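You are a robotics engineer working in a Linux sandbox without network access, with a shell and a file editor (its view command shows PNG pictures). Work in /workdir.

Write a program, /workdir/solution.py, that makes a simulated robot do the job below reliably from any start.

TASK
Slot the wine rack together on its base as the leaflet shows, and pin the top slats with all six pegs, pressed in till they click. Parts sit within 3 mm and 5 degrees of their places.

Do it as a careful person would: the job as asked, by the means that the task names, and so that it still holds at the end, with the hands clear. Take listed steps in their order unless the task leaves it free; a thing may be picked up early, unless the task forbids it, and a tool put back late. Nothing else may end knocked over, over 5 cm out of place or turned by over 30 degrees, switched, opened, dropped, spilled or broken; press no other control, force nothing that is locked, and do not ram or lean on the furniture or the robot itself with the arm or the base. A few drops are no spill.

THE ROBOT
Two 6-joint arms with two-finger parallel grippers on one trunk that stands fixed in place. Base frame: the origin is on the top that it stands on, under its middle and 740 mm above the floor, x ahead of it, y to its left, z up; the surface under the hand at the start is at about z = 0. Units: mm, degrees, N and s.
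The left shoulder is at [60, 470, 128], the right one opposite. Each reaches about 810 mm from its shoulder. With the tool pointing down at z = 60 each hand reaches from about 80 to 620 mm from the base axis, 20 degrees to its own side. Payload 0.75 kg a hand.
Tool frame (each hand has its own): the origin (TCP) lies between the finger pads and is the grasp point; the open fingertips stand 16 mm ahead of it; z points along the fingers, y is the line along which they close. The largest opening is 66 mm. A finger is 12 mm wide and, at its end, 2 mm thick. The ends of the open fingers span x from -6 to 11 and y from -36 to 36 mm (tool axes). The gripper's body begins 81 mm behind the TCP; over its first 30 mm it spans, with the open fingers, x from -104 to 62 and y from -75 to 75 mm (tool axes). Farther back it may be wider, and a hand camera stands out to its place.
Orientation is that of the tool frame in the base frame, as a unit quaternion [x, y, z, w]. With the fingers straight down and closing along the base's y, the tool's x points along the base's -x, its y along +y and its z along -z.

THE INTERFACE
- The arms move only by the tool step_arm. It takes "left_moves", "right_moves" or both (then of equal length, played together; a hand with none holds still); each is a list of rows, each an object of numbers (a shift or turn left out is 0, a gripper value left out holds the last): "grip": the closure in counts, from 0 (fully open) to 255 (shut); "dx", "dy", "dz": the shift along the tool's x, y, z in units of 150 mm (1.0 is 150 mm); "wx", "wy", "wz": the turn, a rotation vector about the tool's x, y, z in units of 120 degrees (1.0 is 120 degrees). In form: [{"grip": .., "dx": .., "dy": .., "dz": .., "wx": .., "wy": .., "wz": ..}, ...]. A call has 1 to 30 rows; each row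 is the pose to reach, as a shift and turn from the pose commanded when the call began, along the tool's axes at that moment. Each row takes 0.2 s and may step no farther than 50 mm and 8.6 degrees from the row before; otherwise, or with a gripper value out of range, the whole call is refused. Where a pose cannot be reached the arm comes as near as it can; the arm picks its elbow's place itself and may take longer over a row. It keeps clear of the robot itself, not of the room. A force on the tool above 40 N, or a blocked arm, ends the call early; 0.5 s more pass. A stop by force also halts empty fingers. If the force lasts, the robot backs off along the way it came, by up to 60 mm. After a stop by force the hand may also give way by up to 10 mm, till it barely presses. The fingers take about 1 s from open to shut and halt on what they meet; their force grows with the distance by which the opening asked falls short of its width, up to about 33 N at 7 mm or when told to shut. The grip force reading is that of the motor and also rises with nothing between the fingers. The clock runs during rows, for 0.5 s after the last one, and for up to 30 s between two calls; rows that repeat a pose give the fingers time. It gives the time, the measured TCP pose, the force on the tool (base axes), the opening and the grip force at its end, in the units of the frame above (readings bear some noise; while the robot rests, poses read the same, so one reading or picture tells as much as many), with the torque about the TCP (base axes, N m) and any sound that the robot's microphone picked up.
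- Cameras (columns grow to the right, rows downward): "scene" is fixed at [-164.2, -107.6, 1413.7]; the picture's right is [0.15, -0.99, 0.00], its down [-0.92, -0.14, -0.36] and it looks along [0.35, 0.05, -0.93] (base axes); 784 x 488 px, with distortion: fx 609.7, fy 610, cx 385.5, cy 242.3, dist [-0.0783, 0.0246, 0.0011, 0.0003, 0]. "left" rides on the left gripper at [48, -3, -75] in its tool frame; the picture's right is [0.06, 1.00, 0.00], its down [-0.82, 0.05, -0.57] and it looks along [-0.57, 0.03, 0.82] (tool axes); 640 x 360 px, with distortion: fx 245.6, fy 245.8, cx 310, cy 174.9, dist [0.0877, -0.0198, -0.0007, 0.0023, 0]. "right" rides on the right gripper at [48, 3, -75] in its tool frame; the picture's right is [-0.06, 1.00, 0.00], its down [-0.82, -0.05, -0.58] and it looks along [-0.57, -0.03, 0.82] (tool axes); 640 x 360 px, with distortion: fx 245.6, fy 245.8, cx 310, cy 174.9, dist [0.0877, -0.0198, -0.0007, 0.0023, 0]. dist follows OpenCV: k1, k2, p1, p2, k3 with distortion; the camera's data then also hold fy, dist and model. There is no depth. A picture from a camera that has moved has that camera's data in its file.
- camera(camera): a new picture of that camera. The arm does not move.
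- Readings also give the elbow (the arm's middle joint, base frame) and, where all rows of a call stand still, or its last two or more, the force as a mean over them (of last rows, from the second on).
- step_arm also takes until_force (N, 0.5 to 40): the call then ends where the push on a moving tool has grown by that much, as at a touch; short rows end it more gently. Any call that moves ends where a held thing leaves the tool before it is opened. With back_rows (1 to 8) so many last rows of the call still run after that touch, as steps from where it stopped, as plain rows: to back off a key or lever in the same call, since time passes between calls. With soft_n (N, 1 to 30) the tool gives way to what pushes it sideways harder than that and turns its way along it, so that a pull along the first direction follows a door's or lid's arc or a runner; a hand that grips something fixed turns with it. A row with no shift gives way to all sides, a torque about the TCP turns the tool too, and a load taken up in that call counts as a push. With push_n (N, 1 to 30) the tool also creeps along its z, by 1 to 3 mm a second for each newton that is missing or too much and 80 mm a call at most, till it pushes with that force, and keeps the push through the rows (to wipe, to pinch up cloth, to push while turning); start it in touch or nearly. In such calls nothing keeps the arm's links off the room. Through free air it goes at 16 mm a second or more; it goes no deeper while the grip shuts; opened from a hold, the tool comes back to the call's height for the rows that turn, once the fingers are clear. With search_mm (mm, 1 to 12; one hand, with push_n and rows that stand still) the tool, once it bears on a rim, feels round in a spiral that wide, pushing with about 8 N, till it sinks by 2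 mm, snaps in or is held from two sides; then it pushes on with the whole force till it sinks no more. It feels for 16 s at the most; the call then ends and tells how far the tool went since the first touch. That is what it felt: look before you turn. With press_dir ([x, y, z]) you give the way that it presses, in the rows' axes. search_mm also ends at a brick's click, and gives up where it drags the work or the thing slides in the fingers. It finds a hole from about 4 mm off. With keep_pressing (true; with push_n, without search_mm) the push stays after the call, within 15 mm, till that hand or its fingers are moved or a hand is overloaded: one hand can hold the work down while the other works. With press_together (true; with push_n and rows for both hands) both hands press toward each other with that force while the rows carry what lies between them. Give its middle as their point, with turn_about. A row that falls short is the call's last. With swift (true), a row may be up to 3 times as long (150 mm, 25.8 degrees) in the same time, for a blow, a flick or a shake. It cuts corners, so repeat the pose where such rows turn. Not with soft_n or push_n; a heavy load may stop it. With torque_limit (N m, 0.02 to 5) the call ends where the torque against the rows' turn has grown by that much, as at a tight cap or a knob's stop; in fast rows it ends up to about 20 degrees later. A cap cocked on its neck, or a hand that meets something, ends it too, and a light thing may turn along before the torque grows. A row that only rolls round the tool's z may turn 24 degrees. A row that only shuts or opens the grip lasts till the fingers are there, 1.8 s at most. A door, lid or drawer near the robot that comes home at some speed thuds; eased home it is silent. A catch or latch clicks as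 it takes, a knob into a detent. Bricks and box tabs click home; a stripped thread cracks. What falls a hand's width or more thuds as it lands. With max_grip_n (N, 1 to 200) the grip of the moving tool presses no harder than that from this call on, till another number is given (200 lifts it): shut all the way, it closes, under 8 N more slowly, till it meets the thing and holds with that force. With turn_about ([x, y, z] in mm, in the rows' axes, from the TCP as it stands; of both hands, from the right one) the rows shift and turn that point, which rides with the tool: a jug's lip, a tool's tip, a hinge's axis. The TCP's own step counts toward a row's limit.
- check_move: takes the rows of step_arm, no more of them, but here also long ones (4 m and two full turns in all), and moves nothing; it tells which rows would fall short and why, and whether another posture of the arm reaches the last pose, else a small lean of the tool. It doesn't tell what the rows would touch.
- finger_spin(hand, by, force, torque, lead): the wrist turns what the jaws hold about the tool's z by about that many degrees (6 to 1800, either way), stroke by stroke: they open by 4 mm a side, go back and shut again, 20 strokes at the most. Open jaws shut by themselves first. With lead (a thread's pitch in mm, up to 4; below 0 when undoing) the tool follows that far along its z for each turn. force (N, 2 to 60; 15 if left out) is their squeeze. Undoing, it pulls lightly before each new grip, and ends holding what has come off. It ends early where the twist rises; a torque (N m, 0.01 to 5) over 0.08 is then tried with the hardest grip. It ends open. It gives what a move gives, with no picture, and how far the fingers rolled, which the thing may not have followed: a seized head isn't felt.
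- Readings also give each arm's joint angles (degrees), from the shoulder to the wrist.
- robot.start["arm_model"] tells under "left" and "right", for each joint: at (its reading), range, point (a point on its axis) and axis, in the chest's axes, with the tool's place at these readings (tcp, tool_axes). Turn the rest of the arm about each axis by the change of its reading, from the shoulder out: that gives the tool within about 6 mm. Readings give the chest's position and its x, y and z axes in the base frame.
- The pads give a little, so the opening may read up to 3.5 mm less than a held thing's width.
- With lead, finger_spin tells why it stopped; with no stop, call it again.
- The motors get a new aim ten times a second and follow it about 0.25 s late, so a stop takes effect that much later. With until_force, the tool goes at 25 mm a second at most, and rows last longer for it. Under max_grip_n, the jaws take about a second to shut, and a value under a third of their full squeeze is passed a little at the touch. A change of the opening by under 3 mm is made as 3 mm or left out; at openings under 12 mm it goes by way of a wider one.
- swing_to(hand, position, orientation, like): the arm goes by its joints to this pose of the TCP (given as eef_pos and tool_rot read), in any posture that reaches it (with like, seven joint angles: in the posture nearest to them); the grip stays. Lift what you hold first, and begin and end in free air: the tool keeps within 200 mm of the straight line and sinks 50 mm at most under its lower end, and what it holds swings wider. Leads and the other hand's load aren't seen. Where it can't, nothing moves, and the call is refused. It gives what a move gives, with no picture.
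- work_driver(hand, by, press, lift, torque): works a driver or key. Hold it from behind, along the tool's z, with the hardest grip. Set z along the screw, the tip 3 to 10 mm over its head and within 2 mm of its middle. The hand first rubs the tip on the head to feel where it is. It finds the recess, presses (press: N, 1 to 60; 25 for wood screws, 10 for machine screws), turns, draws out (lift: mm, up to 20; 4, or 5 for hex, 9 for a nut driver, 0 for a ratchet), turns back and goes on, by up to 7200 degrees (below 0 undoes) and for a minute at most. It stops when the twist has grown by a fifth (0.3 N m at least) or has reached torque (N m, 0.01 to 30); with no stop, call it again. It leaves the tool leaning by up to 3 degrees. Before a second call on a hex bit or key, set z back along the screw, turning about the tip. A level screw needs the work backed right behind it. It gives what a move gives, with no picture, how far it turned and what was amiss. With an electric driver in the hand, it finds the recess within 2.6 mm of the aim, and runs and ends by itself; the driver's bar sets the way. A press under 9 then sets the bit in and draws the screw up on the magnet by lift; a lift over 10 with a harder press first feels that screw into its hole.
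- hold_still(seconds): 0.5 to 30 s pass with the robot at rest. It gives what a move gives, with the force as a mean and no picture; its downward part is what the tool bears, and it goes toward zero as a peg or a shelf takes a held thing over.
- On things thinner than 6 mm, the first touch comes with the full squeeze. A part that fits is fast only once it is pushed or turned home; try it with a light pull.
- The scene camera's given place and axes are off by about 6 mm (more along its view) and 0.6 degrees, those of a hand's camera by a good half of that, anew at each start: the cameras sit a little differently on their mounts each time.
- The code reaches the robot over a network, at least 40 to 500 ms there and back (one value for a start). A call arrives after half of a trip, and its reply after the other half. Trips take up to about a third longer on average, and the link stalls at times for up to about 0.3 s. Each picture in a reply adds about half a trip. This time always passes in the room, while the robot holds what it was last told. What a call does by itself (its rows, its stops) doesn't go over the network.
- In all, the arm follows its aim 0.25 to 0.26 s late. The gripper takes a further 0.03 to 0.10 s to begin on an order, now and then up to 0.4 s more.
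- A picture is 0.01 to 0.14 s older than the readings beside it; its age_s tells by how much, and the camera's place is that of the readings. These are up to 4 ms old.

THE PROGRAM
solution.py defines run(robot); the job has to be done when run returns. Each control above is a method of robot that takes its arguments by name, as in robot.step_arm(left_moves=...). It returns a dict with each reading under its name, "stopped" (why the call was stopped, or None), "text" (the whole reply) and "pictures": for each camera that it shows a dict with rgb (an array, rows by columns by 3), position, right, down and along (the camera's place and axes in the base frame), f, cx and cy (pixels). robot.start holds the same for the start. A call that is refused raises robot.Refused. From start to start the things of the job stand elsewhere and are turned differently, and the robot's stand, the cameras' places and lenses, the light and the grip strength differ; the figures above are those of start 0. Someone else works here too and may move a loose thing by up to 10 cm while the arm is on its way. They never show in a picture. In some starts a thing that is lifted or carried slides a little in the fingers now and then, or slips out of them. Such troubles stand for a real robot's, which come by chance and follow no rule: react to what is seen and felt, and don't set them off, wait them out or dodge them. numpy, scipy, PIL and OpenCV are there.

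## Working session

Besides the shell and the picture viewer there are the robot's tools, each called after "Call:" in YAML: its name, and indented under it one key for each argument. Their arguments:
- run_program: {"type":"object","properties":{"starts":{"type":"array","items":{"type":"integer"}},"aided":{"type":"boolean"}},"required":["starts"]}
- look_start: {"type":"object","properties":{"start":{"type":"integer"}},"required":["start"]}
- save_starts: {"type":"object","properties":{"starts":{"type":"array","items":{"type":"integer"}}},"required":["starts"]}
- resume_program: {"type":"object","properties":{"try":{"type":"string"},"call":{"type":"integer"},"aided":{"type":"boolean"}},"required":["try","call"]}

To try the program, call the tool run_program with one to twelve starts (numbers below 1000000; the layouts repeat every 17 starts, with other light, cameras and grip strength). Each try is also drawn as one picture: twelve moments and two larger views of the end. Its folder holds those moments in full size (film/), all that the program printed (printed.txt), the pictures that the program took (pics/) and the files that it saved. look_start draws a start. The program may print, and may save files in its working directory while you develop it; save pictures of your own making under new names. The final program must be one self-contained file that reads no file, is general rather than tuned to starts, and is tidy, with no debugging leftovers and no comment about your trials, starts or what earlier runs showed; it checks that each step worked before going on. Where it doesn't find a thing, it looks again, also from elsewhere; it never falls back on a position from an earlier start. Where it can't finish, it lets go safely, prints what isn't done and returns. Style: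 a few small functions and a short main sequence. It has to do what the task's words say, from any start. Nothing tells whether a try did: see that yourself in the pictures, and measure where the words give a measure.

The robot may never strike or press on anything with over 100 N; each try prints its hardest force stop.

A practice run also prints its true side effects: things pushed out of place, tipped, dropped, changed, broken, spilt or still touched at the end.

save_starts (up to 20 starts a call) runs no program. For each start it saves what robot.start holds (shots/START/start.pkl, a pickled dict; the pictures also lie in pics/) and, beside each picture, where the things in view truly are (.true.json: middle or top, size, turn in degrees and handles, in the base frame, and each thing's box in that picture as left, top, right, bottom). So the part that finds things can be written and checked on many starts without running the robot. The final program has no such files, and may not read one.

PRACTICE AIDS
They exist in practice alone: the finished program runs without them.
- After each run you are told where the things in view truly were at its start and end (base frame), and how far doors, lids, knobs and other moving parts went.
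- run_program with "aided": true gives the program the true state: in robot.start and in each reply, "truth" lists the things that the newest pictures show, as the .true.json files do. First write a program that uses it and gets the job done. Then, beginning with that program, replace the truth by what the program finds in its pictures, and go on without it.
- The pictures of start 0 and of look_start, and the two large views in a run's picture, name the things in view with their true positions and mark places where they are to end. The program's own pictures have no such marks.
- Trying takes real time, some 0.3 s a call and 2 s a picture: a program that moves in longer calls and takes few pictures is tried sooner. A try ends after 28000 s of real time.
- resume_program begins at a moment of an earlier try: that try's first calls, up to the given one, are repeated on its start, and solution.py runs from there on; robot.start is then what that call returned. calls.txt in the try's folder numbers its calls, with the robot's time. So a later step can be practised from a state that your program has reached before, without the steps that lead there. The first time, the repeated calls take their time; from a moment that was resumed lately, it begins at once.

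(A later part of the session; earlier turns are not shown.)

Call:
run_program:
  starts: [34,36,37,38,39,40,41,42,43,44,45,46]
  aided: true

```text
start 34: the program ran to its end; ended at 1218 s after 715 calls; force stops 0; side effects: none; picture: runs/018_start34/film.png
truly, at the start (base frame, mm): wine rack base middle [357.0, 8.0, 18.0], turned -86.0 degrees; scalloped rail middle [87.0, 217.0, 28.0], turned -75.0 degrees; scalloped rail middle [368.0, 327.0, 28.0], turned -91.0 degrees; notched side board middle [322.0, -264.0, 38.0], turned -90.0 degrees; notched side board middle [276.0, -294.0, 38.0], turned -86.0 degrees; scalloped rail middle [280.0, 294.0, 28.0], turned -76.0 degrees; scalloped rail middle [513.0, 163.0, 28.0], turned -98.0 degrees; drilled side board middle [363.0, -217.0, 38.0], turned -95.0 degrees; drilled side board middle [405.0, -255.0, 38.0], turned -90.0 degrees; top slat middle [191.0, 18.0, 6.0], turned -90.0 degrees; top slat middle [441.0, 270.0, 6.0], turned -94.0 degrees; top slat middle [94.0, -207.0, 6.0], turned 88.0 degrees; oak peg middle [512.0, -119.0, 6.0], turned -18.0 degrees; oak peg middle [580.0, -183.0, 6.0], turned -70.0 degrees; oak peg middle [612.0, -237.0, 6.0], turned 11.0 degrees; oak peg middle [605.0, -115.0, 6.0], turned -37.0 degrees
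truly, at the end (base frame, mm): wine rack base middle [357.0, 8.0, 18.0], turned -86.0 degrees; scalloped rail middle [413.0, 12.0, 148.0], turned 94.0 degrees; scalloped rail middle [414.0, 11.0, 48.0], turned -86.0 degrees; notched side board middle [349.0, 112.0, 98.0], turned -176.0 degrees; notched side board middle [363.0, -97.0, 98.0], turned -176.0 degrees; scalloped rail middle [298.0, 4.0, 148.0], turned -86.0 degrees; scalloped rail middle [298.0, 4.0, 48.0], turned -86.0 degrees; drilled side board middle [348.0, 113.0, 198.0], turned 4.0 degrees; drilled side board middle [362.0, -97.0, 198.0], turned -176.0 degrees; top slat middle [411.0, 13.0, 239.0], turned -86.0 degrees; top slat middle [300.0, 4.0, 239.0], turned -86.0 degrees; top slat middle [355.0, 9.0, 239.0], turned -86.0 degrees; oak peg middle [404.0, 117.0, 239.0], turned 112.0 degrees; oak peg middle [292.0, 109.0, 238.0], turned -73.0 degrees; oak peg middle [307.0, -101.0, 238.0], turned -61.0 degrees; oak peg middle [348.0, 113.0, 239.0], turned -90.0 degrees
calls 715 clock 1217.7 cpu 65
home d2 n3 d4 n5 r6 r7 r8 r9 s10 s11 s12 p14 p15 p16 p17 p18 p19

start 36: the program ran to its end; ended at 1272 s after 840 calls; force stops 0; side effects: none; picture: runs/018_start36/film.png
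truly, at the start (base frame, mm): wine rack base middle [360.0, 68.0, 18.0], turned -98.0 degrees; scalloped rail middle [104.0, 320.0, 28.0], turned -168.0 degrees; scalloped rail middle [270.0, 395.0, 28.0], turned -94.0 degrees; notched side board middle [193.0, -167.0, 38.0], turned -99.0 degrees; notched side board middle [281.0, -167.0, 38.0], turned -95.0 degrees; scalloped rail middle [337.0, 386.0, 28.0], turned -94.0 degrees; scalloped rail middle [418.0, 417.0, 28.0], turned 104.0 degrees; drilled side board middle [347.0, -156.0, 38.0], turned -97.0 degrees; drilled side board middle [400.0, -160.0, 38.0], turned -90.0 degrees; top slat middle [121.0, 142.0, 6.0], turned -111.0 degrees; top slat middle [502.0, 390.0, 6.0], turned -93.0 degrees; top slat middle [337.0, -394.0, 6.0], turned 133.0 degrees; oak peg middle [480.0, -307.0, 6.0], turned 78.0 degrees; oak peg middle [557.0, -211.0, 6.0], turned 95.0 degrees; oak peg middle [491.0, -32.0, 6.0], turned 160.0 degrees; oak peg middle [513.0, 122.0, 6.0], turned 25.0 degrees
truly, at the end (base frame, mm): wine rack base middle [361.0, 68.0, 18.0], turned -98.0 degrees; scalloped rail middle [417.0, 59.0, 148.0], turned -98.0 degrees; scalloped rail middle [302.0, 75.0, 148.0], turned 82.0 degrees; notched side board middle [374.0, 171.0, 98.0], turned -8.0 degrees; notched side board middle [346.0, -37.0, 98.0], turned -8.0 degrees; scalloped rail middle [418.0, 60.0, 48.0], turned 82.0 degrees; scalloped rail middle [303.0, 76.0, 48.0], turned 82.0 degrees; drilled side board middle [373.0, 171.0, 198.0], turned -8.0 degrees; drilled side board middle [345.0, -37.0, 198.0], turned 172.0 degrees; top slat middle [414.0, 60.0, 239.0], turned -98.0 degrees; top slat middle [304.0, 75.0, 239.0], turned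 -98.0 degrees; top slat middle [359.0, 67.0, 239.0], turned -98.0 degrees; oak peg middle [345.0, -37.0, 239.0], turned -99.0 degrees; oak peg middle [373.0, 171.0, 238.0], turned 69.0 degrees; oak peg middle [400.0, -45.0, 239.0], turned -85.0 degrees; oak peg middle [429.0, 164.0, 239.0], turned 111.0 degrees
[109] Trying again: something has been moved
[150] Trying again: something has been moved
[166] Trying again: something has been moved
[217] Trying again: the notched board does not go in
[274] Trying again: the notched board does not go in
calls 840 clock 1272.4 cpu 81
home n2 n3 d4 d5 r6 r7 r8 r9 s10 s11 s12 p14 p15 p16 p17 p18 p19

start 37: the program ran to its end; ended at 1230 s after 745 calls; force stops 0; side effects: none; picture: runs/018_start37/film.png
truly, at the start (base frame, mm): wine rack base middle [382.0, -26.0, 18.0], turned 103.0 degrees; scalloped rail middle [237.0, 272.0, 28.0], turned -90.0 degrees; scalloped rail middle [304.0, 253.0, 28.0], turned 106.0 degrees; notched side board middle [132.0, -228.0, 38.0], turned -69.0 degrees; notched side board middle [244.0, -227.0, 38.0], turned -93.0 degrees; scalloped rail middle [142.0, 269.0, 28.0], turned -102.0 degrees; scalloped rail middle [398.0, 361.0, 28.0], turned -96.0 degrees; drilled side board middle [345.0, -260.0, 38.0], turned -90.0 degrees; drilled side board middle [400.0, -260.0, 38.0], turned -90.0 degrees; top slat middle [158.0, 4.0, 6.0], turned 129.0 degrees; top slat middle [479.0, 309.0, 6.0], turned -81.0 degrees; top slat middle [287.0, -491.0, 6.0], turned -144.0 degrees; oak peg middle [554.0, -390.0, 6.0], turned -27.0 degrees; oak peg middle [601.0, -392.0, 6.0], turned -2.0 degrees; oak peg middle [581.0, 4.0, 6.0], turned 50.0 degrees; oak peg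 middle [525.0, -84.0, 6.0], turned -90.0 degrees
truly, at the end (base frame, mm): wine rack base middle [382.0, -26.0, 18.0], turned 103.0 degrees; scalloped rail middle [324.0, -39.0, 148.0], turned -77.0 degrees; scalloped rail middle [438.0, -13.0, 48.0], turned 103.0 degrees; notched side board middle [357.0, 76.0, 98.0], turned 13.0 degrees; notched side board middle [405.0, -128.0, 98.0], turned -167.0 degrees; scalloped rail middle [437.0, -12.0, 148.0], turned 103.0 degrees; scalloped rail middle [325.0, -40.0, 48.0], turned -77.0 degrees; drilled side board middle [356.0, 77.0, 198.0], turned -167.0 degrees; drilled side board middle [405.0, -128.0, 198.0], turned -167.0 degrees; top slat middle [326.0, -38.0, 239.0], turned 103.0 degrees; top slat middle [435.0, -13.0, 239.0], turned -77.0 degrees; top slat middle [380.0, -25.0, 239.0], turned 103.0 degrees; oak peg middle [302.0, 64.0, 238.0], turned -166.0 degrees; oak peg middle [405.0, -128.0, 239.0], turned -106.0 degrees; oak peg middle [411.0, 90.0, 238.0], turned 91.0 degrees; oak peg middle [459.0, -115.0, 239.0], turned -99.0 degrees
calls 745 clock 1229.9 cpu 55
home n2 d3 d4 n5 r6 r7 r8 r9 s10 s11 s12 p14 p15 p16 p17 p18 p19

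start 38: the program ran to its end; ended at 1414 s after 727 calls; force stops 0; side effects: rack peg1 is still touched; picture: runs/018_start38/film.png
truly, at the start (base frame, mm): wine rack base middle [357.0, 5.0, 18.0], turned -94.0 degrees; scalloped rail middle [188.0, 327.0, 28.0], turned -92.0 degrees; scalloped rail middle [514.0, 320.0, 28.0], turned 92.0 degrees; notched side board middle [107.0, -198.0, 38.0], turned -75.0 degrees; notched side board middle [237.0, -240.0, 38.0], turned -117.0 degrees; scalloped rail middle [283.0, 277.0, 28.0], turned -76.0 degrees; scalloped rail middle [380.0, 274.0, 28.0], turned -93.0 degrees; drilled side board middle [357.0, -229.0, 38.0], turned -83.0 degrees; drilled side board middle [403.0, -244.0, 38.0], turned -88.0 degrees; top slat middle [207.0, 44.0, 6.0], turned -89.0 degrees; top slat middle [432.0, 281.0, 6.0], turned -91.0 degrees; top slat middle [293.0, -410.0, 6.0], turned -164.0 degrees; oak peg middle [554.0, -274.0, 6.0], turned 83.0 degrees; oak peg middle [617.0, -398.0, 6.0], turned -47.0 degrees; oak peg middle [578.0, -126.0, 6.0], turned -121.0 degrees; oak peg middle [578.0, -16.0, 6.0], turned -19.0 degrees
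truly, at the end (base frame, mm): wine rack base middle [357.0, 5.0, 18.0], turned -94.0 degrees; scalloped rail middle [415.0, 0.0, 148.0], turned 86.0 degrees; scalloped rail middle [299.0, 8.0, 48.0], turned 86.0 degrees; notched side board middle [364.0, 109.0, 98.0], turned -4.0 degrees; notched side board middle [349.0, -100.0, 98.0], turned 176.0 degrees; scalloped rail middle [299.0, 9.0, 148.0], turned -94.0 degrees; scalloped rail middle [415.0, 0.0, 48.0], turned -94.0 degrees; drilled side board middle [349.0, -100.0, 198.0], turned 175.0 degrees; drilled side board middle [365.0, 109.0, 198.0], turned -5.0 degrees; top slat middle [357.0, 4.0, 239.0], turned -94.0 degrees; top slat middle [301.0, 9.0, 239.0], turned -94.0 degrees; top slat middle [413.0, 0.0, 239.0], turned 86.0 degrees; oak peg middle [309.0, 114.0, 238.0], turned -154.0 degrees; oak peg middle [263.0, -454.0, 299.0], turned -77.0 degrees; oak peg middle [578.0, -126.0, 6.0], turned -121.0 degrees; oak peg middle [293.0, -96.0, 238.0], turned -97.0 degrees
[368] Trying again: the drilled board does not go in
[722] Trying again: the peg does not go in
[725] Not done: no room to set the peg down
calls 727 clock 1414.1 cpu 55
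home d2 n3 d4 n5 r6 r7 r8 r9 s10 s11 s12 p14 p16 p18 p19

start 39: the program ran to its end; ended at 671 s after 369 calls; force stops 0; side effects: none; picture: runs/018_start39/film.png
truly, at the start (base frame, mm): wine rack base middle [407.0, 116.0, 18.0], turned 96.0 degrees; scalloped rail middle [217.0, 340.0, 28.0], turned -106.0 degrees; scalloped rail middle [322.0, 421.0, 28.0], turned -95.0 degrees; notched side board middle [254.0, -159.0, 38.0], turned -90.0 degrees; notched side board middle [290.0, -160.0, 38.0], turned -90.0 degrees; scalloped rail middle [492.0, 395.0, 28.0], turned 87.0 degrees; scalloped rail middle [373.0, 428.0, 28.0], turned -89.0 degrees; drilled side board middle [340.0, -179.0, 38.0], turned -78.0 degrees; drilled side board middle [399.0, -175.0, 38.0], turned -94.0 degrees; top slat middle [114.0, 35.0, 6.0], turned -93.0 degrees; top slat middle [432.0, 407.0, 6.0], turned -91.0 degrees; top slat middle [529.0, -366.0, 6.0], turned -17.0 degrees; oak peg middle [586.0, -105.0, 6.0], turned -101.0 degrees; oak peg middle [569.0, -37.0, 6.0], turned -46.0 degrees; oak peg middle [613.0, 44.0, 6.0], turned 172.0 degrees; oak peg middle [563.0, 87.0, 6.0], turned -51.0 degrees
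truly, at the end (base frame, mm): wine rack base middle [407.0, 116.0, 18.0], turned 96.0 degrees; scalloped rail middle [465.0, 123.0, 148.0], turned 96.0 degrees; scalloped rail middle [349.0, 110.0, 148.0], turned -84.0 degrees; notched side board middle [395.0, 221.0, 98.0], turned 7.0 degrees; notched side board middle [419.0, 12.0, 98.0], turned -174.0 degrees; scalloped rail middle [349.0, 110.0, 48.0], turned 96.0 degrees; scalloped rail middle [465.0, 123.0, 48.0], turned -84.0 degrees; drilled side board middle [395.0, 220.0, 198.0], turned 6.0 degrees; drilled side board middle [418.0, 12.0, 198.0], turned -174.0 degrees; top slat middle [114.0, 35.0, 6.0], turned -93.0 degrees; top slat middle [432.0, 407.0, 6.0], turned -91.0 degrees; top slat middle [529.0, -366.0, 6.0], turned -17.0 degrees; oak peg middle [586.0, -105.0, 6.0], turned -101.0 degrees; oak peg middle [258.0, 43.0, 6.0], turned -46.0 degrees; oak peg middle [329.0, -165.0, 6.0], turned 78.0 degrees; oak peg middle [601.0, 11.0, 6.0], turned 2.0 degrees
[238] Trying again: something has been moved
calls 369 clock 670.4 cpu 94
home d2 n3 d4 n5 r6 r7 r8 r9

start 40: the program ran to its end; ended at 1767 s after 1036 calls; force stops 0; side effects: none; picture: runs/018_start40/film.png
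truly, at the start (base frame, mm): wine rack base middle [345.0, 6.0, 18.0], turned -174.0 degrees; scalloped rail middle [335.0, 265.0, 28.0], turned 84.0 degrees; scalloped rail middle [257.0, 297.0, 28.0], turned 85.0 degrees; notched side board middle [246.0, -251.0, 38.0], turned -81.0 degrees; notched side board middle [290.0, -260.0, 38.0], turned -90.0 degrees; scalloped rail middle [495.0, 157.0, 28.0], turned 90.0 degrees; scalloped rail middle [384.0, 254.0, 28.0], turned -88.0 degrees; drilled side board middle [343.0, -272.0, 38.0], turned -85.0 degrees; drilled side board middle [417.0, -250.0, 38.0], turned -95.0 degrees; top slat middle [145.0, -20.0, 6.0], turned 77.0 degrees; top slat middle [440.0, 280.0, 6.0], turned -90.0 degrees; top slat middle [364.0, -398.0, 6.0], turned -2.0 degrees; oak peg middle [297.0, -127.0, 6.0], turned -166.0 degrees; oak peg middle [656.0, -195.0, 6.0], turned 31.0 degrees; oak peg middle [62.0, -160.0, 6.0], turned -102.0 degrees; oak peg middle [434.0, -465.0, 6.0], turned -78.0 degrees
truly, at the end (base frame, mm): wine rack base middle [345.0, 7.0, 18.0], turned -174.0 degrees; scalloped rail middle [338.0, 65.0, 148.0], turned 6.0 degrees; scalloped rail middle [350.0, -50.0, 148.0], turned -174.0 degrees; notched side board middle [240.0, -4.0, 98.0], turned 96.0 degrees; notched side board middle [449.0, 18.0, 98.0], turned -84.0 degrees; scalloped rail middle [351.0, -51.0, 48.0], turned -174.0 degrees; scalloped rail middle [339.0, 65.0, 48.0], turned 6.0 degrees; drilled side board middle [448.0, 19.0, 198.0], turned -84.0 degrees; drilled side board middle [240.0, -3.0, 198.0], turned -84.0 degrees; top slat middle [343.0, 8.0, 239.0], turned 6.0 degrees; top slat middle [337.0, 63.0, 239.0], turned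 6.0 degrees; top slat middle [350.0, -48.0, 239.0], turned -174.0 degrees; oak peg middle [240.0, -3.0, 238.0], turned -84.0 degrees; oak peg middle [448.0, 19.0, 239.0], turned -128.0 degrees; oak peg middle [454.0, -37.0, 238.0], turned -94.0 degrees; oak peg middle [245.0, -59.0, 238.0], turned -83.0 degrees
[644] Trying again: out of reach of the right arm
[798] Trying again: something has been moved
[813] Trying again: something has been moved
[829] Trying again: something has been moved
[848] Trying again: the peg is not in the hand
[866] Trying again: something has been moved
[883] Trying again: something has been moved
[899] Trying again: something has been moved
[914] Trying again: something has been moved
[929] Trying again: something has been moved
[944] Trying again: something has been moved
[964] Trying again: the peg is not in the hand
[989] Trying again: something has been moved
[1006] Trying again: something has been moved
[1023] Trying again: something has been moved
[1034] Not done: 1 of the places for a peg could not be filled
calls 1036 clock 1766.5 cpu 189
home d2 n3 n4 d5 r6 r7 r8 r9 s10 s11 s12 p14 p15 p16 p17 p19

start 41: the program ran to its end; ended at 1295 s after 796 calls; force stops 0; side effects: none; picture: runs/018_start41/film.png
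truly, at the start (base frame, mm): wine rack base middle [371.0, 27.0, 18.0], turned -89.0 degrees; scalloped rail middle [217.0, 382.0, 28.0], turned -95.0 degrees; scalloped rail middle [290.0, 286.0, 28.0], turned -83.0 degrees; notched side board middle [226.0, -192.0, 38.0], turned -85.0 degrees; notched side board middle [294.0, -198.0, 38.0], turned -91.0 degrees; scalloped rail middle [360.0, 348.0, 28.0], turned 93.0 degrees; scalloped rail middle [166.0, 119.0, 28.0], turned 91.0 degrees; drilled side board middle [360.0, -225.0, 38.0], turned -88.0 degrees; drilled side board middle [404.0, -211.0, 38.0], turned -86.0 degrees; top slat middle [220.0, 82.0, 6.0], turned -90.0 degrees; top slat middle [442.0, 328.0, 6.0], turned -93.0 degrees; top slat middle [376.0, -365.0, 6.0], turned -1.0 degrees; oak peg middle [176.0, -216.0, 6.0], turned 68.0 degrees; oak peg middle [122.0, -68.0, 6.0], turned -52.0 degrees; oak peg middle [464.0, -425.0, 6.0], turned 17.0 degrees; oak peg middle [242.0, -463.0, 6.0], turned 147.0 degrees
truly, at the end (base frame, mm): wine rack base middle [371.0, 27.0, 18.0], turned -89.0 degrees; scalloped rail middle [428.0, 28.0, 148.0], turned 91.0 degrees; scalloped rail middle [312.0, 26.0, 148.0], turned -89.0 degrees; notched side board middle [368.0, 132.0, 98.0], turned 1.0 degrees; notched side board middle [372.0, -78.0, 98.0], turned -179.0 degrees; scalloped rail middle [429.0, 28.0, 48.0], turned 91.0 degrees; scalloped rail middle [313.0, 25.0, 48.0], turned 91.0 degrees; drilled side board middle [367.0, 132.0, 198.0], turned -179.0 degrees; drilled side board middle [372.0, -78.0, 198.0], turned -179.0 degrees; top slat middle [369.0, 28.0, 239.0], turned -89.0 degrees; top slat middle [313.0, 26.0, 239.0], turned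 -89.0 degrees; top slat middle [426.0, 29.0, 239.0], turned -89.0 degrees; oak peg middle [316.0, -79.0, 239.0], turned -61.0 degrees; oak peg middle [423.0, 134.0, 239.0], turned 76.0 degrees; oak peg middle [372.0, -78.0, 239.0], turned -105.0 degrees; oak peg middle [428.0, -77.0, 239.0], turned -84.0 degrees
calls 796 clock 1294.6 cpu 57
home n2 d3 d4 n5 r6 r7 r8 r9 s10 s11 s12 p14 p15 p16 p17 p18 p19

start 42: the program ran to its end; ended at 456 s after 272 calls; force stops 0; side effects: none; picture: runs/018_start42/film.png
truly, at the start (base frame, mm): wine rack base middle [350.0, 145.0, 18.0], turned 3.0 degrees; scalloped rail middle [205.0, 489.0, 28.0], turned -111.0 degrees; scalloped rail middle [294.0, 387.0, 28.0], turned -85.0 degrees; notched side board middle [147.0, -48.0, 38.0], turned -88.0 degrees; notched side board middle [292.0, -75.0, 38.0], turned -90.0 degrees; scalloped rail middle [516.0, 275.0, 28.0], turned 93.0 degrees; scalloped rail middle [376.0, 438.0, 28.0], turned -82.0 degrees; drilled side board middle [334.0, -105.0, 38.0], turned -92.0 degrees; drilled side board middle [383.0, -105.0, 38.0], turned -85.0 degrees; top slat middle [115.0, 220.0, 6.0], turned 80.0 degrees; top slat middle [462.0, 430.0, 6.0], turned -89.0 degrees; top slat middle [350.0, -255.0, 6.0], turned 0.0 degrees; oak peg middle [205.0, -39.0, 6.0], turned -152.0 degrees; oak peg middle [536.0, 40.0, 6.0], turned 154.0 degrees; oak peg middle [350.0, -362.0, 6.0], turned -81.0 degrees; oak peg middle [624.0, -187.0, 6.0], turned -99.0 degrees
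truly, at the end (base frame, mm): wine rack base middle [350.0, 145.0, 18.0], turned 3.0 degrees; scalloped rail middle [453.0, 49.0, 28.0], turned -2.0 degrees; scalloped rail middle [347.0, 203.0, 148.0], turned 3.0 degrees; notched side board middle [245.0, 140.0, 98.0], turned -87.0 degrees; notched side board middle [455.0, 151.0, 98.0], turned -87.0 degrees; scalloped rail middle [347.0, 203.0, 48.0], turned -177.0 degrees; scalloped rail middle [354.0, 87.0, 48.0], turned 3.0 degrees; drilled side board middle [334.0, -105.0, 38.0], turned -92.0 degrees; drilled side board middle [383.0, -105.0, 38.0], turned -85.0 degrees; top slat middle [115.0, 220.0, 6.0], turned 80.0 degrees; top slat middle [462.0, 430.0, 6.0], turned -89.0 degrees; top slat middle [350.0, -255.0, 6.0], turned 0.0 degrees; oak peg middle [205.0, -39.0, 6.0], turned -152.0 degrees; oak peg middle [383.0, 360.0, 6.0], turned -54.0 degrees; oak peg middle [525.0, -292.0, 6.0], turned -64.0 degrees; oak peg middle [350.0, -362.0, 6.0], turned -81.0 degrees
[246] Trying again: the rail does not go in
[266] Trying again: something has been moved
[271] Not done: 1 of the places for a rail could not be filled
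calls 272 clock 455.5 cpu 37
home n2 n5 r7 r8 r9

start 43: the program ran to its end; ended at 1228 s after 781 calls; force stops 0; side effects: none; picture: runs/018_start43/film.png
truly, at the start (base frame, mm): wine rack base middle [360.0, 69.0, 18.0], turned -91.0 degrees; scalloped rail middle [149.0, 186.0, 28.0], turned -84.0 degrees; scalloped rail middle [267.0, 368.0, 28.0], turned -94.0 degrees; notched side board middle [130.0, -60.0, 38.0], turned -107.0 degrees; notched side board middle [221.0, -156.0, 38.0], turned -90.0 degrees; scalloped rail middle [349.0, 327.0, 28.0], turned -90.0 degrees; scalloped rail middle [516.0, 259.0, 28.0], turned -85.0 degrees; drilled side board middle [340.0, -147.0, 38.0], turned -99.0 degrees; drilled side board middle [409.0, -148.0, 38.0], turned -86.0 degrees; top slat middle [223.0, 84.0, 6.0], turned -93.0 degrees; top slat middle [420.0, 414.0, 6.0], turned -81.0 degrees; top slat middle [267.0, -313.0, 6.0], turned -174.0 degrees; oak peg middle [327.0, -398.0, 6.0], turned -11.0 degrees; oak peg middle [565.0, -99.0, 7.0], turned 167.0 degrees; oak peg middle [717.0, -79.0, 6.0], turned -105.0 degrees; oak peg middle [541.0, -144.0, 6.0], turned -123.0 degrees
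truly, at the end (base frame, mm): wine rack base middle [359.0, 69.0, 18.0], turned -91.0 degrees; scalloped rail middle [301.0, 71.0, 148.0], turned -91.0 degrees; scalloped rail middle [417.0, 68.0, 148.0], turned 89.0 degrees; notched side board middle [361.0, 174.0, 98.0], turned -1.0 degrees; notched side board middle [357.0, -36.0, 98.0], turned 179.0 degrees; scalloped rail middle [417.0, 68.0, 48.0], turned -91.0 degrees; scalloped rail middle [301.0, 70.0, 48.0], turned -91.0 degrees; drilled side board middle [360.0, 175.0, 198.0], turned -1.0 degrees; drilled side board middle [356.0, -35.0, 198.0], turned 179.0 degrees; top slat middle [358.0, 70.0, 239.0], turned -91.0 degrees; top slat middle [302.0, 71.0, 239.0], turned 89.0 degrees; top slat middle [414.0, 69.0, 239.0], turned -91.0 degrees; oak peg middle [356.0, -35.0, 238.0], turned -94.0 degrees; oak peg middle [360.0, 175.0, 238.0], turned 17.0 degrees; oak peg middle [304.0, 176.0, 239.0], turned 94.0 degrees; oak peg middle [416.0, 174.0, 239.0], turned 104.0 degrees
calls 781 clock 1228.2 cpu 87
home n2 d3 n4 d5 r6 r7 r8 r9 s10 s11 s12 p14 p15 p16 p17 p18 p19

start 44: the program ran to its end; ended at 1222 s after 717 calls; force stops 0; side effects: none; picture: runs/018_start44/film.png
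truly, at the start (base frame, mm): wine rack base middle [360.0, -10.0, 18.0], turned -90.0 degrees; scalloped rail middle [134.0, 267.0, 28.0], turned 72.0 degrees; scalloped rail middle [276.0, 273.0, 28.0], turned -85.0 degrees; notched side board middle [229.0, -290.0, 38.0], turned -73.0 degrees; notched side board middle [291.0, -290.0, 38.0], turned -95.0 degrees; scalloped rail middle [344.0, 264.0, 28.0], turned -87.0 degrees; scalloped rail middle [402.0, 298.0, 28.0], turned -85.0 degrees; drilled side board middle [338.0, -249.0, 38.0], turned -91.0 degrees; drilled side board middle [383.0, -230.0, 38.0], turned -84.0 degrees; top slat middle [192.0, -57.0, 6.0], turned -93.0 degrees; top slat middle [458.0, 304.0, 6.0], turned -90.0 degrees; top slat middle [471.0, -502.0, 6.0], turned 118.0 degrees; oak peg middle [516.0, -132.0, 6.0], turned -77.0 degrees; oak peg middle [527.0, 89.0, 6.0], turned -40.0 degrees; oak peg middle [519.0, 18.0, 6.0], turned -119.0 degrees; oak peg middle [457.0, 137.0, 6.0], turned 7.0 degrees
truly, at the end (base frame, mm): wine rack base middle [360.0, -10.0, 18.0], turned -90.0 degrees; scalloped rail middle [417.0, -10.0, 148.0], turned -90.0 degrees; scalloped rail middle [301.0, -11.0, 148.0], turned -90.0 degrees; notched side board middle [359.0, 95.0, 98.0], turned 0.0 degrees; notched side board middle [359.0, -115.0, 98.0], turned -180.0 degrees; scalloped rail middle [418.0, -10.0, 48.0], turned -90.0 degrees; scalloped rail middle [302.0, -10.0, 48.0], turned -90.0 degrees; drilled side board middle [358.0, -116.0, 198.0], turned -180.0 degrees; drilled side board middle [359.0, 94.0, 198.0], turned 0.0 degrees; top slat middle [415.0, -10.0, 239.0], turned -90.0 degrees; top slat middle [358.0, -11.0, 239.0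], turned -90.0 degrees; top slat middle [303.0, -11.0, 239.0], turned -90.0 degrees; oak peg middle [358.0, -116.0, 239.0], turned -73.0 degrees; oak peg middle [303.0, 94.0, 238.0], turned 90.0 degrees; oak peg middle [415.0, 95.0, 238.0], turned 123.0 degrees; oak peg middle [359.0, 94.0, 239.0], turned 70.0 degrees
calls 717 clock 1222.3 cpu 58
home d2 n3 d4 n5 r6 r7 r8 r9 s10 s11 s12 p14 p15 p16 p17 p18 p19

start 45: the program ran to its end; ended at 1317 s after 713 calls; force stops 0; side effects: none; picture: runs/018_start45/film.png
truly, at the start (base frame, mm): wine rack base middle [320.0, 66.0, 18.0], turned -100.0 degrees; scalloped rail middle [245.0, 341.0, 28.0], turned -97.0 degrees; scalloped rail middle [332.0, 375.0, 28.0], turned -89.0 degrees; notched side board middle [258.0, -170.0, 38.0], turned -90.0 degrees; notched side board middle [298.0, -162.0, 38.0], turned -91.0 degrees; scalloped rail middle [189.0, 248.0, 28.0], turned 89.0 degrees; scalloped rail middle [397.0, 409.0, 28.0], turned -87.0 degrees; drilled side board middle [348.0, -170.0, 38.0], turned -95.0 degrees; drilled side board middle [412.0, -184.0, 38.0], turned -82.0 degrees; top slat middle [114.0, 155.0, 6.0], turned -91.0 degrees; top slat middle [486.0, 484.0, 6.0], turned 102.0 degrees; top slat middle [405.0, -373.0, 6.0], turned -4.0 degrees; oak peg middle [552.0, -21.0, 6.0], turned -36.0 degrees; oak peg middle [607.0, -165.0, 6.0], turned -17.0 degrees; oak peg middle [142.0, -197.0, 6.0], turned -57.0 degrees; oak peg middle [140.0, -125.0, 6.0], turned 163.0 degrees
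truly, at the end (base frame, mm): wine rack base middle [320.0, 66.0, 18.0], turned -100.0 degrees; scalloped rail middle [262.0, 75.0, 148.0], turned 80.0 degrees; scalloped rail middle [377.0, 56.0, 48.0], turned 80.0 degrees; notched side board middle [337.0, 169.0, 98.0], turned -10.0 degrees; notched side board middle [302.0, -38.0, 98.0], turned 170.0 degrees; scalloped rail middle [376.0, 56.0, 148.0], turned -100.0 degrees; scalloped rail middle [262.0, 76.0, 48.0], turned -100.0 degrees; drilled side board middle [336.0, 169.0, 198.0], turned -10.0 degrees; drilled side board middle [301.0, -38.0, 198.0], turned 170.0 degrees; top slat middle [374.0, 57.0, 239.0], turned 80.0 degrees; top slat middle [263.0, 75.0, 239.0], turned 80.0 degrees; top slat middle [318.0, 66.0, 239.0], turned -99.0 degrees; oak peg middle [356.0, -47.0, 238.0], turned -101.0 degrees; oak peg middle [301.0, -38.0, 239.0], turned -56.0 degrees; oak peg middle [281.0, 179.0, 238.0], turned -112.0 degrees; oak peg middle [391.0, 160.0, 239.0], turned 80.0 degrees
[161] Trying again: the notched board is not in the hand
calls 713 clock 1317.1 cpu 86
home n2 d3 d4 n5 r6 r7 r8 r9 s10 s11 s12 p14 p15 p16 p17 p18 p19

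start 46: the program ran to its end; ended at 1255 s after 814 calls; force stops 0; side effects: none; picture: runs/018_start46/film.png
truly, at the start (base frame, mm): wine rack base middle [358.0, 103.0, 18.0], turned -95.0 degrees; scalloped rail middle [237.0, 358.0, 28.0], turned -122.0 degrees; scalloped rail middle [122.0, 51.0, 28.0], turned -105.0 degrees; notched side board middle [241.0, -194.0, 38.0], turned -102.0 degrees; notched side board middle [303.0, -147.0, 38.0], turned -95.0 degrees; scalloped rail middle [335.0, 386.0, 28.0], turned -91.0 degrees; scalloped rail middle [388.0, 400.0, 28.0], turned -87.0 degrees; drilled side board middle [353.0, -157.0, 38.0], turned -96.0 degrees; drilled side board middle [400.0, -160.0, 38.0], turned -90.0 degrees; top slat middle [459.0, 408.0, 6.0], turned -97.0 degrees; top slat middle [423.0, -317.0, 6.0], turned 11.0 degrees; oak peg middle [532.0, 77.0, 6.0], turned -58.0 degrees; oak peg middle [501.0, -43.0, 6.0], turned 17.0 degrees; oak peg middle [457.0, -49.0, 6.0], turned 39.0 degrees; oak peg middle [594.0, 135.0, 6.0], turned 98.0 degrees; oak peg middle [491.0, 153.0, 6.0], turned 178.0 degrees
truly, at the end (base frame, mm): wine rack base middle [359.0, 103.0, 18.0], turned -95.0 degrees; scalloped rail middle [415.0, 98.0, 148.0], turned -95.0 degrees; scalloped rail middle [300.0, 108.0, 148.0], turned -95.0 degrees; notched side board middle [367.0, 208.0, 98.0], turned -5.0 degrees; notched side board middle [349.0, -2.0, 98.0], turned 175.0 degrees; scalloped rail middle [416.0, 98.0, 48.0], turned -95.0 degrees; scalloped rail middle [300.0, 108.0, 48.0], turned -95.0 degrees; drilled side board middle [366.0, 208.0, 198.0], turned -5.0 degrees; drilled side board middle [348.0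, -1.0, 198.0], turned 175.0 degrees; top slat middle [357.0, 104.0, 239.0], turned -95.0 degrees; top slat middle [301.0, 108.0, 239.0], turned -95.0 degrees; top slat middle [413.0, 98.0, 239.0], turned 85.0 degrees; oak peg middle [422.0, 203.0, 239.0], turned 111.0 degrees; oak peg middle [404.0, -6.0, 239.0], turned -109.0 degrees; oak peg middle [292.0, 4.0, 238.0], turned -93.0 degrees; oak peg middle [366.0, 208.0, 239.0], turned 115.0 degrees
calls 814 clock 1254.5 cpu 62
home d2 n3 d4 n5 r6 r7 r8 r9 s10 s11 s12 p14 p15 p16 p17 p18 p19
```

```bash
cd /workdir; cp -r src bak/src_018
cat > dev/lg.sh <<'E'
#!/bin/sh
# lg.sh run from to : log lines by call number
awk -v a=$2 -v b=$3 '{n=substr($1,2)+0} n>=a && n<=b' /workdir/runs/$1/log.txt | grep -v "  grip\|  watch [lr] \[[^]]*\] $" | sed 's/  */ /g; s/\[ /[/g' | cut -c1-${4:-230}
E
chmod +x dev/lg.sh; dev/lg.sh 018_start36 100 280
```

```text
[101 162s] look l:0.71 r:0.81 | r8 [0.1 0.1 0. ] 0.73/254 ; inhand [1.9 0.6 -1.4 0.1 -0.3 0.1] ; feet [-0.1 -0.4 0. -0.1 -0.4 -0.2]
[103 167s] straight l d [0.7 6.5 49.4] err [0. 0.1 -1.5] [0.2 -0. -0. ] F [-0.2 1.8 -2.7] 
[105 167s] look l:0.75 r:0.78 | feet [-0.3 -0.7 0.1 -0.3 -0.6 -0.1]
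[105 167s] CARRY left p18 [648.2 -5.4 6.5] -> [409.5 360. 6.5] relay cost 12.1 lean 55/55 at [-14.5 2.1 5.2] cpu 27
[106 172s] travel r [269.5 -443.1 309. ] err [0.9 0.2 -0.8]
[107 177s] travel l [602.4 9.7 53.3] err [-0.9 -0.2 1.1]
[109 177s] chase s12
[109 177s] look l:0.89 s:0.78 | s12 LOST(0.35/87)
[109 177s] PRINT Trying again: something has been moved
[111 183s] travel l [270.5 440.2 311.7] err [1.3 0.8 0.4]
[114 183s] find s12?
[120 197s] find s12[502 391]
[120 197s] CARRY right n3 [280. -168.5 38. ] -> [344.7 -36.8 98. ] slot cost 2.5 lean 10/10 at [3.2 0. 58.4] cpu 35
[121 202s] travel l [267.2 440.3 309.8] err [-1.7 0.9 -0.8]
[123 206s] travel r [281.9 -158.9 108.1] err [1.1 -0.1 0.2]
[125 206s] look r:0.85 s:0.80 | s12 [-0. -0. 0.] 0.32/40
[126 209s] straight r d [-2. -6.1 -49.1] err [0.8 -0.8 0.2] [0.2 0.1 0.1] F [0.1 0.2 1.9] CONTACT
[128 212s] straight r d [0. 0. 30.] err [0.5 0.2 -2.8] [0. 0.3 0.1] F [0.8 -0.2 -4.2] 
[129 217s] travel r [343. -36.4 148.8] err [0.3 0. -0. ]
[132 220s] look r:0.66 l:0.82 | n3 [0.2 -0.1 0.6] 0.87/228 ; d4 [0.1 -0.1 0. ] 0.41/42 ; inhand [-0.4 0.2 -0.4 -0.1 0. -0.2] ; feet [0.1 -0.7 30.5 0.1 -0.7 30.2]
[133 222s] straight r d [0.2 -0.5 -14.3] err [-0.4 -0.4 -0.5] [-0.1 -0.1 -0.3] F [-0.7 -0.2 -0.8] 
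[135 222s] look r:0.70 l:0.83 | n3 [0.1 0.1 -0.1] 0.88/234 ; d4 [-0. 0. 0.] 0.45/35 ; inhand [-0.4 0.1 -0.3 -0.1 0. -0.1] ; feet [0.3 0.3 15.4 0.3 0.7 15.5]
[136 223s] straight r d [0.4 0.4 -3.4] err [-0.5 -0.5 -0.2] [-0.1 -0. -0.2] F [0.2 0. 0.3] 
[137 225s] straight r d [0.5 0.5 0.2] err [-0.5 -0.5 -0.3] [-0.1 -0. -0.2] F [-2.1 -3.9 -1.3] 
[138 226s] straight r d [0.5 0.5 0.3] err [-0.4 -0.3 -0.3] [-0.1 0.1 -0.2] F [-2.1 -4. -2.4] 
[139 228s] straight r d [0.4 0.3 -13.2] err [0.1 0.3 1.6] [-0.2 -0. -0. ] F [-1.3 -0.8 8.5] CONTACT
[141 228s] look r:0.67 l:0.80 | n3 [0.1 0. 0.2] 0.85/214 ; inhand [-0.3 0.1 -0.6 -0. 0.1 -0.2] ; feet [-0.1 -0.2 0.3 -0.1 -0.1 0.2]
[143 232s] straight r d [-6.5 1. 49.4] err [-0.1 0.6 -0.2] [0.2 0.1 0. ] F [0. 0. -2.9] 
[145 232s] look r:0.79 l:0.80 | d4 [-0. -0. 0.] 0.49/47 ; feet [-0.1 0.2 0.2 -0.1 0.1 0.1]
[145 232s] CARRY left n2 [191.4 -168.9 38. ] -> [373.1 171.3 97.9] slot cost 3.1 lean 30/30 at [-2.8 -0. 60.6] cpu 36
[146 238s] travel r [268.8 -441.8 310.4] err [-0.1 1.6 0.8]
[148 242s] travel l [192.3 -152. 106.6] err [-1.9 0.9 1.1]
[150 242s] chase s12
[150 242s] look l:0.86 s:0.76 | s12 LOST(0.34/87)
[150 242s] PRINT Trying again: something has been moved
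[151 248s] travel l [269. 438. 309.] err [0. -1.2 -1.5]
[154 248s] find s12?
[161 263s] find s12[502 391]
[161 263s] CARRY left n2 [191.2 -168.4 38. ] -> [373.3 171.3 97.9] slot cost 3.1 lean 30/30 at [-2.8 -0. 60.6] cpu 45
[162 270s] travel r [270.1 -442.9 311.3] err [1.3 0.6 1.8]
[164 276s] travel l [195.2 -151.3 104.1] err [1.2 1.1 -1.4]
[166 276s] chase s12
[166 276s] look l:0.91 s:0.75 | s12 LOST(0.33/87)
[166 276s] PRINT Trying again: something has been moved
[167 282s] travel l [271.2 439.4 312. ] err [2.1 0.1 1.5]
[170 282s] find s12[502 390]
[170 282s] CARRY left n2 [191.3 -168.2 38. ] -> [373.3 171.4 97.9] slot cost 3.1 lean 30/30 at [-2.8 -0. 60.6] cpu 48
[171 291s] travel l [193.3 -151.8 106.5] err [-0.7 0.4 1. ]
[173 291s] look l:0.85 s:0.76 | s12 [0. -0. 0.] 0.35/87
[174 293s] straight l d [-2.5 -19.1 -45.4] err [0.3 0.6 -0.3] [-0.3 -0.1 -0.1] F [-2.6 9.7 0.2] CONTACT
[176 296s] straight l d [0. 0. 30.] err [-0.9 1.7 -6.4] [0.5 0.6 -0. ] F [-0.8 0.8 -5.7] 
[177 301s] travel l [378.9 169.5 153.1] err [1.8 -1.4 1.9]
[181 308s] look l:0.81 r:0.77 | n2 [0.9 0.9 -0.6] 0.73/210 ; inhand [0.6 0.7 0.7 -0.5 -0.2 0.6] ; feet [-2. -0.9 28.5 -2. -0.9 27.9]
[182 310s] straight l d [-1.8 0.1 -12.2] err [0.4 -0.6 0.8] [0. -0.2 0.1] F [0.5 -0.4 1.5] 
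[184 310s] look l:0.79 r:0.78 | n2 [0.1 0.1 0.3] 0.75/201 ; inhand [0.3 0.9 0.5 -0.5 -0.1 0.6] ; feet [-0.6 0.5 17.1 -0.6 0.3 17. ]
[185 312s] straight l d [-0.5 0.5 -5. ] err [0.7 -0.3 1.6] [-0.2 -0.1 -0.1] F [0.3 -0.6 3.2] 
[186 313s] straight l d [-0.7 0.3 -1.6] err [-0.6 -0.2 -1. ] [0. 0. 0.2] F [1.9 -2.5 -2.3] 
[187 314s] straight l d [0.6 0.2 1. ] err [-0.3 0.7 -0.9] [-0. 0.3 -0.1] F [-1.2 1. -2.7] 
[188 315s] straight l d [0.3 -0.7 0.9] err [-0.4 0.1 -0.3] [-0. 0.2 0.3] F [-0.4 1.6 -2.4] 
[189 317s] straight l d [0.4 -0.1 -13.2] err [1.4 -0.6 8.4] [0.4 -0.8 0.3] F [-5.4 2.5 16.8] CONTACT
[191 317s] look l:0.71 r:0.75 | n2 [-0.5 0.2 -0.6] 0.60/186 ; inhand [0.8 0.9 1. -1.2 0.6 0.5] ; feet [-0.7 -0.2 6.3 -0.7 0.1 6.1]
[192 319s] straight l d [0. 0. 20.] err [-0.4 0. -2.6] [-0.3 0.3 0.2] F [-0.7 -0.4 -5.3] 
[194 319s] look l:0.77 r:0.78 | n2 [0.2 0.1 -0. ] 0.62/210 ; inhand [0.6 1. 1.1 -1.2 0.8 0.6] ; feet [-0.5 -0.8 23.2 -0.5 -0.6 23.8]
[195 321s] straight l d [-0.8 0.1 -7.5] err [1. -0.8 2.1] [0. -0.4 -0.4] F [0.7 -1.3 1.9] 
[196 322s] straight l d [-1. 0.8 -2.1] err [-0.5 0.8 -0.7] [-0.2 -0. 0. ] F [2. -3. 0.3] 
[198 322s] look l:0.77 r:0.77 | n2 [0.2 -0. 0.1] 0.68/201 ; inhand [0.3 1. 1.2 -1. 0.9 0.6] ; feet [0.4 -0.8 15.3 0.4 -0.8 15.5]
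[199 324s] straight l d [0.2 -0.8 -3.4] err [0. -1.1 0.9] [0.1 -0.1 0.1] F [0.1 -0.2 1.5] 
[200 325s] straight l d [-0. 1.1 -0.9] err [0.3 0.3 -0.4] [0.2 0.2 -0.1] F [1.6 -2.5 0. ] 
[201 327s] straight l d [-0.3 -0.3 -13.1] err [1.7 -1.4 8.8] [0.7 -0.8 0.3] F [-4.9 3.2 17.1] CONTACT
[203 327s] look l:0.70 r:0.74 | b0 [0.9 -0.2 0. ] 0.64/131 ; n2 [-0.2 0.3 0. ] 0.66/185 ; n3 [1. -0.2 -0. ] 0.78/143 ; r8 [0.9 -0.1 0. ] 0.54/285 ; r9 [0.9 -0.2 -0. ] 0.60/165 ; inhand [0.3 1.2 1.3 -1.4 1.6 0.7] ; feet [-1.1 1.7 7
[204 329s] straight l d [0. 0. 20.] err [-1.4 0.4 -2.6] [-0.1 0.5 0. ] F [-0.2 -0.4 -4.7] 
[206 329s] look l:0.78 r:0.79 | n2 [0.5 -0.2 0.1] 0.73/208 ; inhand [-0.2 1.1 1.5 -1.2 1.6 0.7] ; feet [-0.1 1.4 24.3 -0.1 0.3 25.3]
[207 330s] straight l d [-0.5 0.7 -8.8] err [1.6 0.1 1.1] [0.1 -0.2 0.1] F [0.8 0.2 1.3] 
[208 331s] straight l d [-1.6 -0.1 -1.1] err [-0.5 -0.4 0.1] [-0. -0.1 0. ] F [2.2 -1.9 1.3] 
[210 331s] look l:0.76 r:0.80 | n2 [-0.2 -0.1 0.3] 0.73/202 ; inhand [-0.3 1.1 1.2 -1.1 1.8 0.6] ; feet [0.5 0.7 16.4 0.5 0.7 16.5]
[211 333s] straight l d [0.5 0.5 -4.4] err [0.5 -0.6 0.3] [-0. 0.2 -0. ] F [0. -2.3 1.2] 
[212 334s] straight l d [-0.5 0.6 -0.3] err [0.6 -0.4 -0.7] [0.2 0.1 0.3] F [4.6 -5. -1. ] 
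[213 335s] straight l d [-0.6 0.4 0.7] err [0.1 0.3 -0.3] [0.1 0. 0.1] F [3.5 -3.9 -2.1] 
[214 337s] straight l d [-0.1 -0.3 -13.2] err [0.6 -0.2 8. ] [0.3 -0.6 -0.1] F [-4.4 4.9 12.4] CONTACT
[216 337s] look l:0.78 r:0.78 | n2 [-0.3 0.1 0.2] 0.75/184 ; inhand [-0.4 1.2 1. -0.9 2.5 0.6] ; feet [-0.4 0.5 6.6 -0.4 0.2 6.8]
[217 339s] straight l d [0. 0. 20.] err [-0.4 0.5 -2.2] [-0.5 0.2 0.2] F [-0.2 0.7 -5.4] 
[217 339s] PRINT Trying again: the notched board does not go in
[218 341s] straight l d [0. 0. 30.] err [-1.4 1.3 -0.9] [0. 0.1 -0. ] F [0.3 0.1 -6.2] 
[220 348s] travel r [268.3 -443.8 307.8] err [-0.3 -0.3 -2. ]
[221 353s] travel l [504.7 115.3 90.8] err [3.5 0.3 -0.4]
[222 353s] look l:0.75 | n2 [-0.6 0.6 0.2] 0.86/54 ; r9 [-0.4 0.3 -0. ] 0.34/56 ; inhand [0. 0.7 0.6 -0.4 2.1 0.3]
[223 355s] straight l d [-3.1 -1. -23.8] err [0.1 -0.3 0.5] [-0.2 0.1 -0.1] F [2.2 -0.6 1.5] 
[224 356s] straight l d [-0.1 0.3 -7.2] err [0.2 -0.6 1. ] [0. 0.2 0.4] F [1.4 -0.4 1.3] CONTACT
[226 359s] straight l d [1.9 20.1 44.2] err [-0.8 -1.6 -1.5] [-0.1 0. 0.2] F [-1.3 -0.1 -2.4] 
[227 359s] look l:0.81 | r9 [-0. 0.2 -0. ] 0.43/56
[227 359s] CARRY left n2 [502.6 116.7 38. ] -> [373.5 171.1 97.9] slot cost 2.5 lean 10/10 at [-3.2 -0. 59.6] cpu 50
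[229 364s] travel l [503. 120.2 110.7] err [0.1 0.1 1.7]
[231 364s] look l:0.78 s:0.79 | s12 [-0. 0. 0.] 0.40/51
[232 366s] straight l d [-0.6 -7. -50.7] err [1.2 -0.7 1.8] [-0.2 -0.1 -0.2] F [2. -1. 2.5] CONTACT
[233 367s] straight l d [-1.2 0.7 -2.3] err [1.1 -0.5 2.1] [-0.3 -0. -0.1] F [7.6 -5.4 -0.1] CONTACT
[234 369s] straight l d [-1.1 0.5 -2.1] err [-0.1 0.3 0.4] [0. 0.2 -0.1] F [-4.8 3.7 -1.4] CONTACT
[236 372s] straight l d [0. 0. 30.] err [0.5 0. -3.1] [0.3 0.2 0.1] F [-1.7 1.6 -4.2] 
[237 376s] travel l [378.3 169.8 149.8] err [1.5 -0.8 -0.5]
[241 383s] look l:0.83 r:0.86 | n2 [0.6 1.1 0. ] 0.89/224 ; inhand [-0.6 1.2 0.5 0.2 -0.4 0.1] ; feet [0.2 -0.6 29.8 0.2 -0.6 29.7]
[242 384s] straight l d [0. -0.8 -13.7] err [-0.3 1. 1.4] [0.2 -0.2 -0.1] F [0.8 -0.3 0.8] 
[244 384s] look l:0.83 r:0.87 | n2 [-0.1 -0. 0.1] 0.92/220 ; inhand [-0.6 1.1 0.3 0.1 -0.3 0.1] ; feet [0.6 -0.6 17.6 0.6 -0.6 17.5]
[245 386s] straight l d [0.4 -0.9 -5.6] err [-0.5 -0.5 0.9] [0.1 -0.1 -0. ] F [0.4 -0.2 0.4] 
[246 387s] straight l d [0.5 0.5 -0.9] err [-0.2 -0.3 -0. ] [-0.1 -0.2 0.1] F [-1.6 1.6 -0.5] 
[247 389s] straight l d [0.2 0.3 -13.5] err [0.6 -0.1 7.8] [0.2 -0.5 -0. ] F [-4. 1.8 14.9] CONTACT
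[249 389s] look l:0.84 r:0.86 | n2 [0.1 0.1 0.1] 0.92/199 ; inhand [-0.9 1.2 0.3 -0. 0.1 0.1] ; feet [-0.6 0.1 6.6 -0.6 0.1 6.3]
[250 391s] straight l d [0. 0. 20.] err [0.1 1.1 -3.5] [-0.4 0.5 0. ] F [-0.5 -0.6 -4.5] 
[252 391s] look l:0.84 r:0.85 | n2 [-0.2 0.1 0. ] 0.91/222 ; inhand [-0.8 1.1 0.3 -0.4 0.2 0.1] ; feet [-0.1 -1.8 22.5 -0.1 -1.4 23.5]
[253 392s] straight l d [-0.8 -1. -7. ] err [0.6 -1.3 1.3] [0.2 0.1 -0.2] F [4.1 -4.8 0. ] 
[254 394s] straight l d [-0.6 1.3 -1.3] err [1.4 0.4 -0.8] [-0.1 -0.3 -0.1] F [5.2 -3.9 -0.3] 
[256 394s] look l:0.82 r:0.86 | n2 [0.1 0. 0. ] 0.89/218 ; inhand [-0.9 1.2 0.2 -0.3 0.2 0.1] ; feet [-1.6 -0.8 15.6 -1.6 -0.5 14.9]
[257 395s] straight l d [-1.5 -0.5 -3.2] err [0.5 0.5 0.6] [0.3 -0.1 -0.1] F [1.5 -0.9 0.5] 
[258 396s] straight l d [-0.5 -0.5 -0.6] err [-0.6 1. -0.8] [-0.1 0.2 0. ] F [-3.4 4.7 -3. ] 
[259 397s] straight l d [0.6 -1. 0.8] err [0. 0.2 -0.1] [-0. 0. 0.1] F [-1.5 3.5 -1.8] 
[260 399s] straight l d [-0. -0.2 -13.4] err [0.8 -1.2 9. ] [0.5 -0.6 0.1] F [-3.1 2.9 18.5] CONTACT
[262 399s] look l:0.82 r:0.84 | n2 [-0.2 0.2 0.4] 0.89/199 ; inhand [-0.8 1.2 -0.2 -0.7 0.4 0.3] ; feet [-0.8 1.6 8.1 -0.8 1. 7.5]
[263 401s] straight l d [0. 0. 20.] err [-0.4 0.7 -2.7] [-0.4 0.1 -0.2] F [0.2 0.5 -4.3] 
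[265 401s] look l:0.83 r:0.86 | n2 [-0.1 -0. -0.1] 0.89/224 ; inhand [-0.7 1.2 -0.1 -0.6 0.4 0.2] ; feet [-0.2 0.4 25.2 -0.2 0.5 24.9]
[266 403s] straight l d [-0.1 0.5 -9.1] err [1. -1.4 1.9] [0.3 -0.2 0.1] F [1. -0.8 -0.5] 
[267 404s] straight l d [-1. 1.4 -1.9] err [0.5 -0.8 1.2] [0.2 0. 0.1] F [2.3 -3.5 -1.1] 
[269 404s] look l:0.83 r:0.87 | n2 [0.1 -0.1 -0.1] 0.89/218 ; inhand [-0.8 1.1 0.1 -0.5 0.4 0.2] ; feet [-0.6 1.2 17.1 -0.6 1. 17.1]
[270 406s] straight l d [-0.6 0.9 -5.1] err [-0.2 -0.6 0.2] [0.3 -0. 0.1] F [0.6 -1.1 0.7] 
[271 408s] straight l d [0.2 0.6 -13.7] err [0.1 -0.9 8.6] [0.4 -0.5 0.3] F [-3.8 2.1 19.3] CONTACT
[273 408s] look l:0.82 r:0.86 | n2 [0.1 0.1 0.4] 0.89/200 ; inhand [-0.9 1.2 -0.3 -0.6 0.3 0.3] ; feet [-0.5 1.5 8. -0.5 0.6 6.9]
[274 409s] straight l d [0. 0. 20.] err [-0.8 1. -2.8] [-0.5 0.5 0. ] F [-0.6 0.6 -4.9] 
[274 409s] PRINT Trying again: the notched board does not go in
[275 411s] straight l d [0. 0. 30.] err [-0.5 1.1 -1.3] [-0.3 0.3 -0.2] F [-0.7 0.9 -4.6] 
[277 418s] travel r [267.3 -443.7 310.9] err [-1.3 -0.3 1. ]
[278 422s] travel l [228.7 143.5 91.3] err [1.4 -1. 2.2]
[279 422s] look l:0.83 | n2 [-0. -1.3 -1.6] 0.92/53 ; r8 [0. 0. 0.] 0.50/25 ; inhand [-1.9 0.9 1.5 -1. 0.3 0.3]
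[280 424s] straight l d [-1.2 2.3 -24.6] err [0.6 -0.1 -0.7] [-0.2 -0. -0. ] F [-0.4 0. 0.3] 
```

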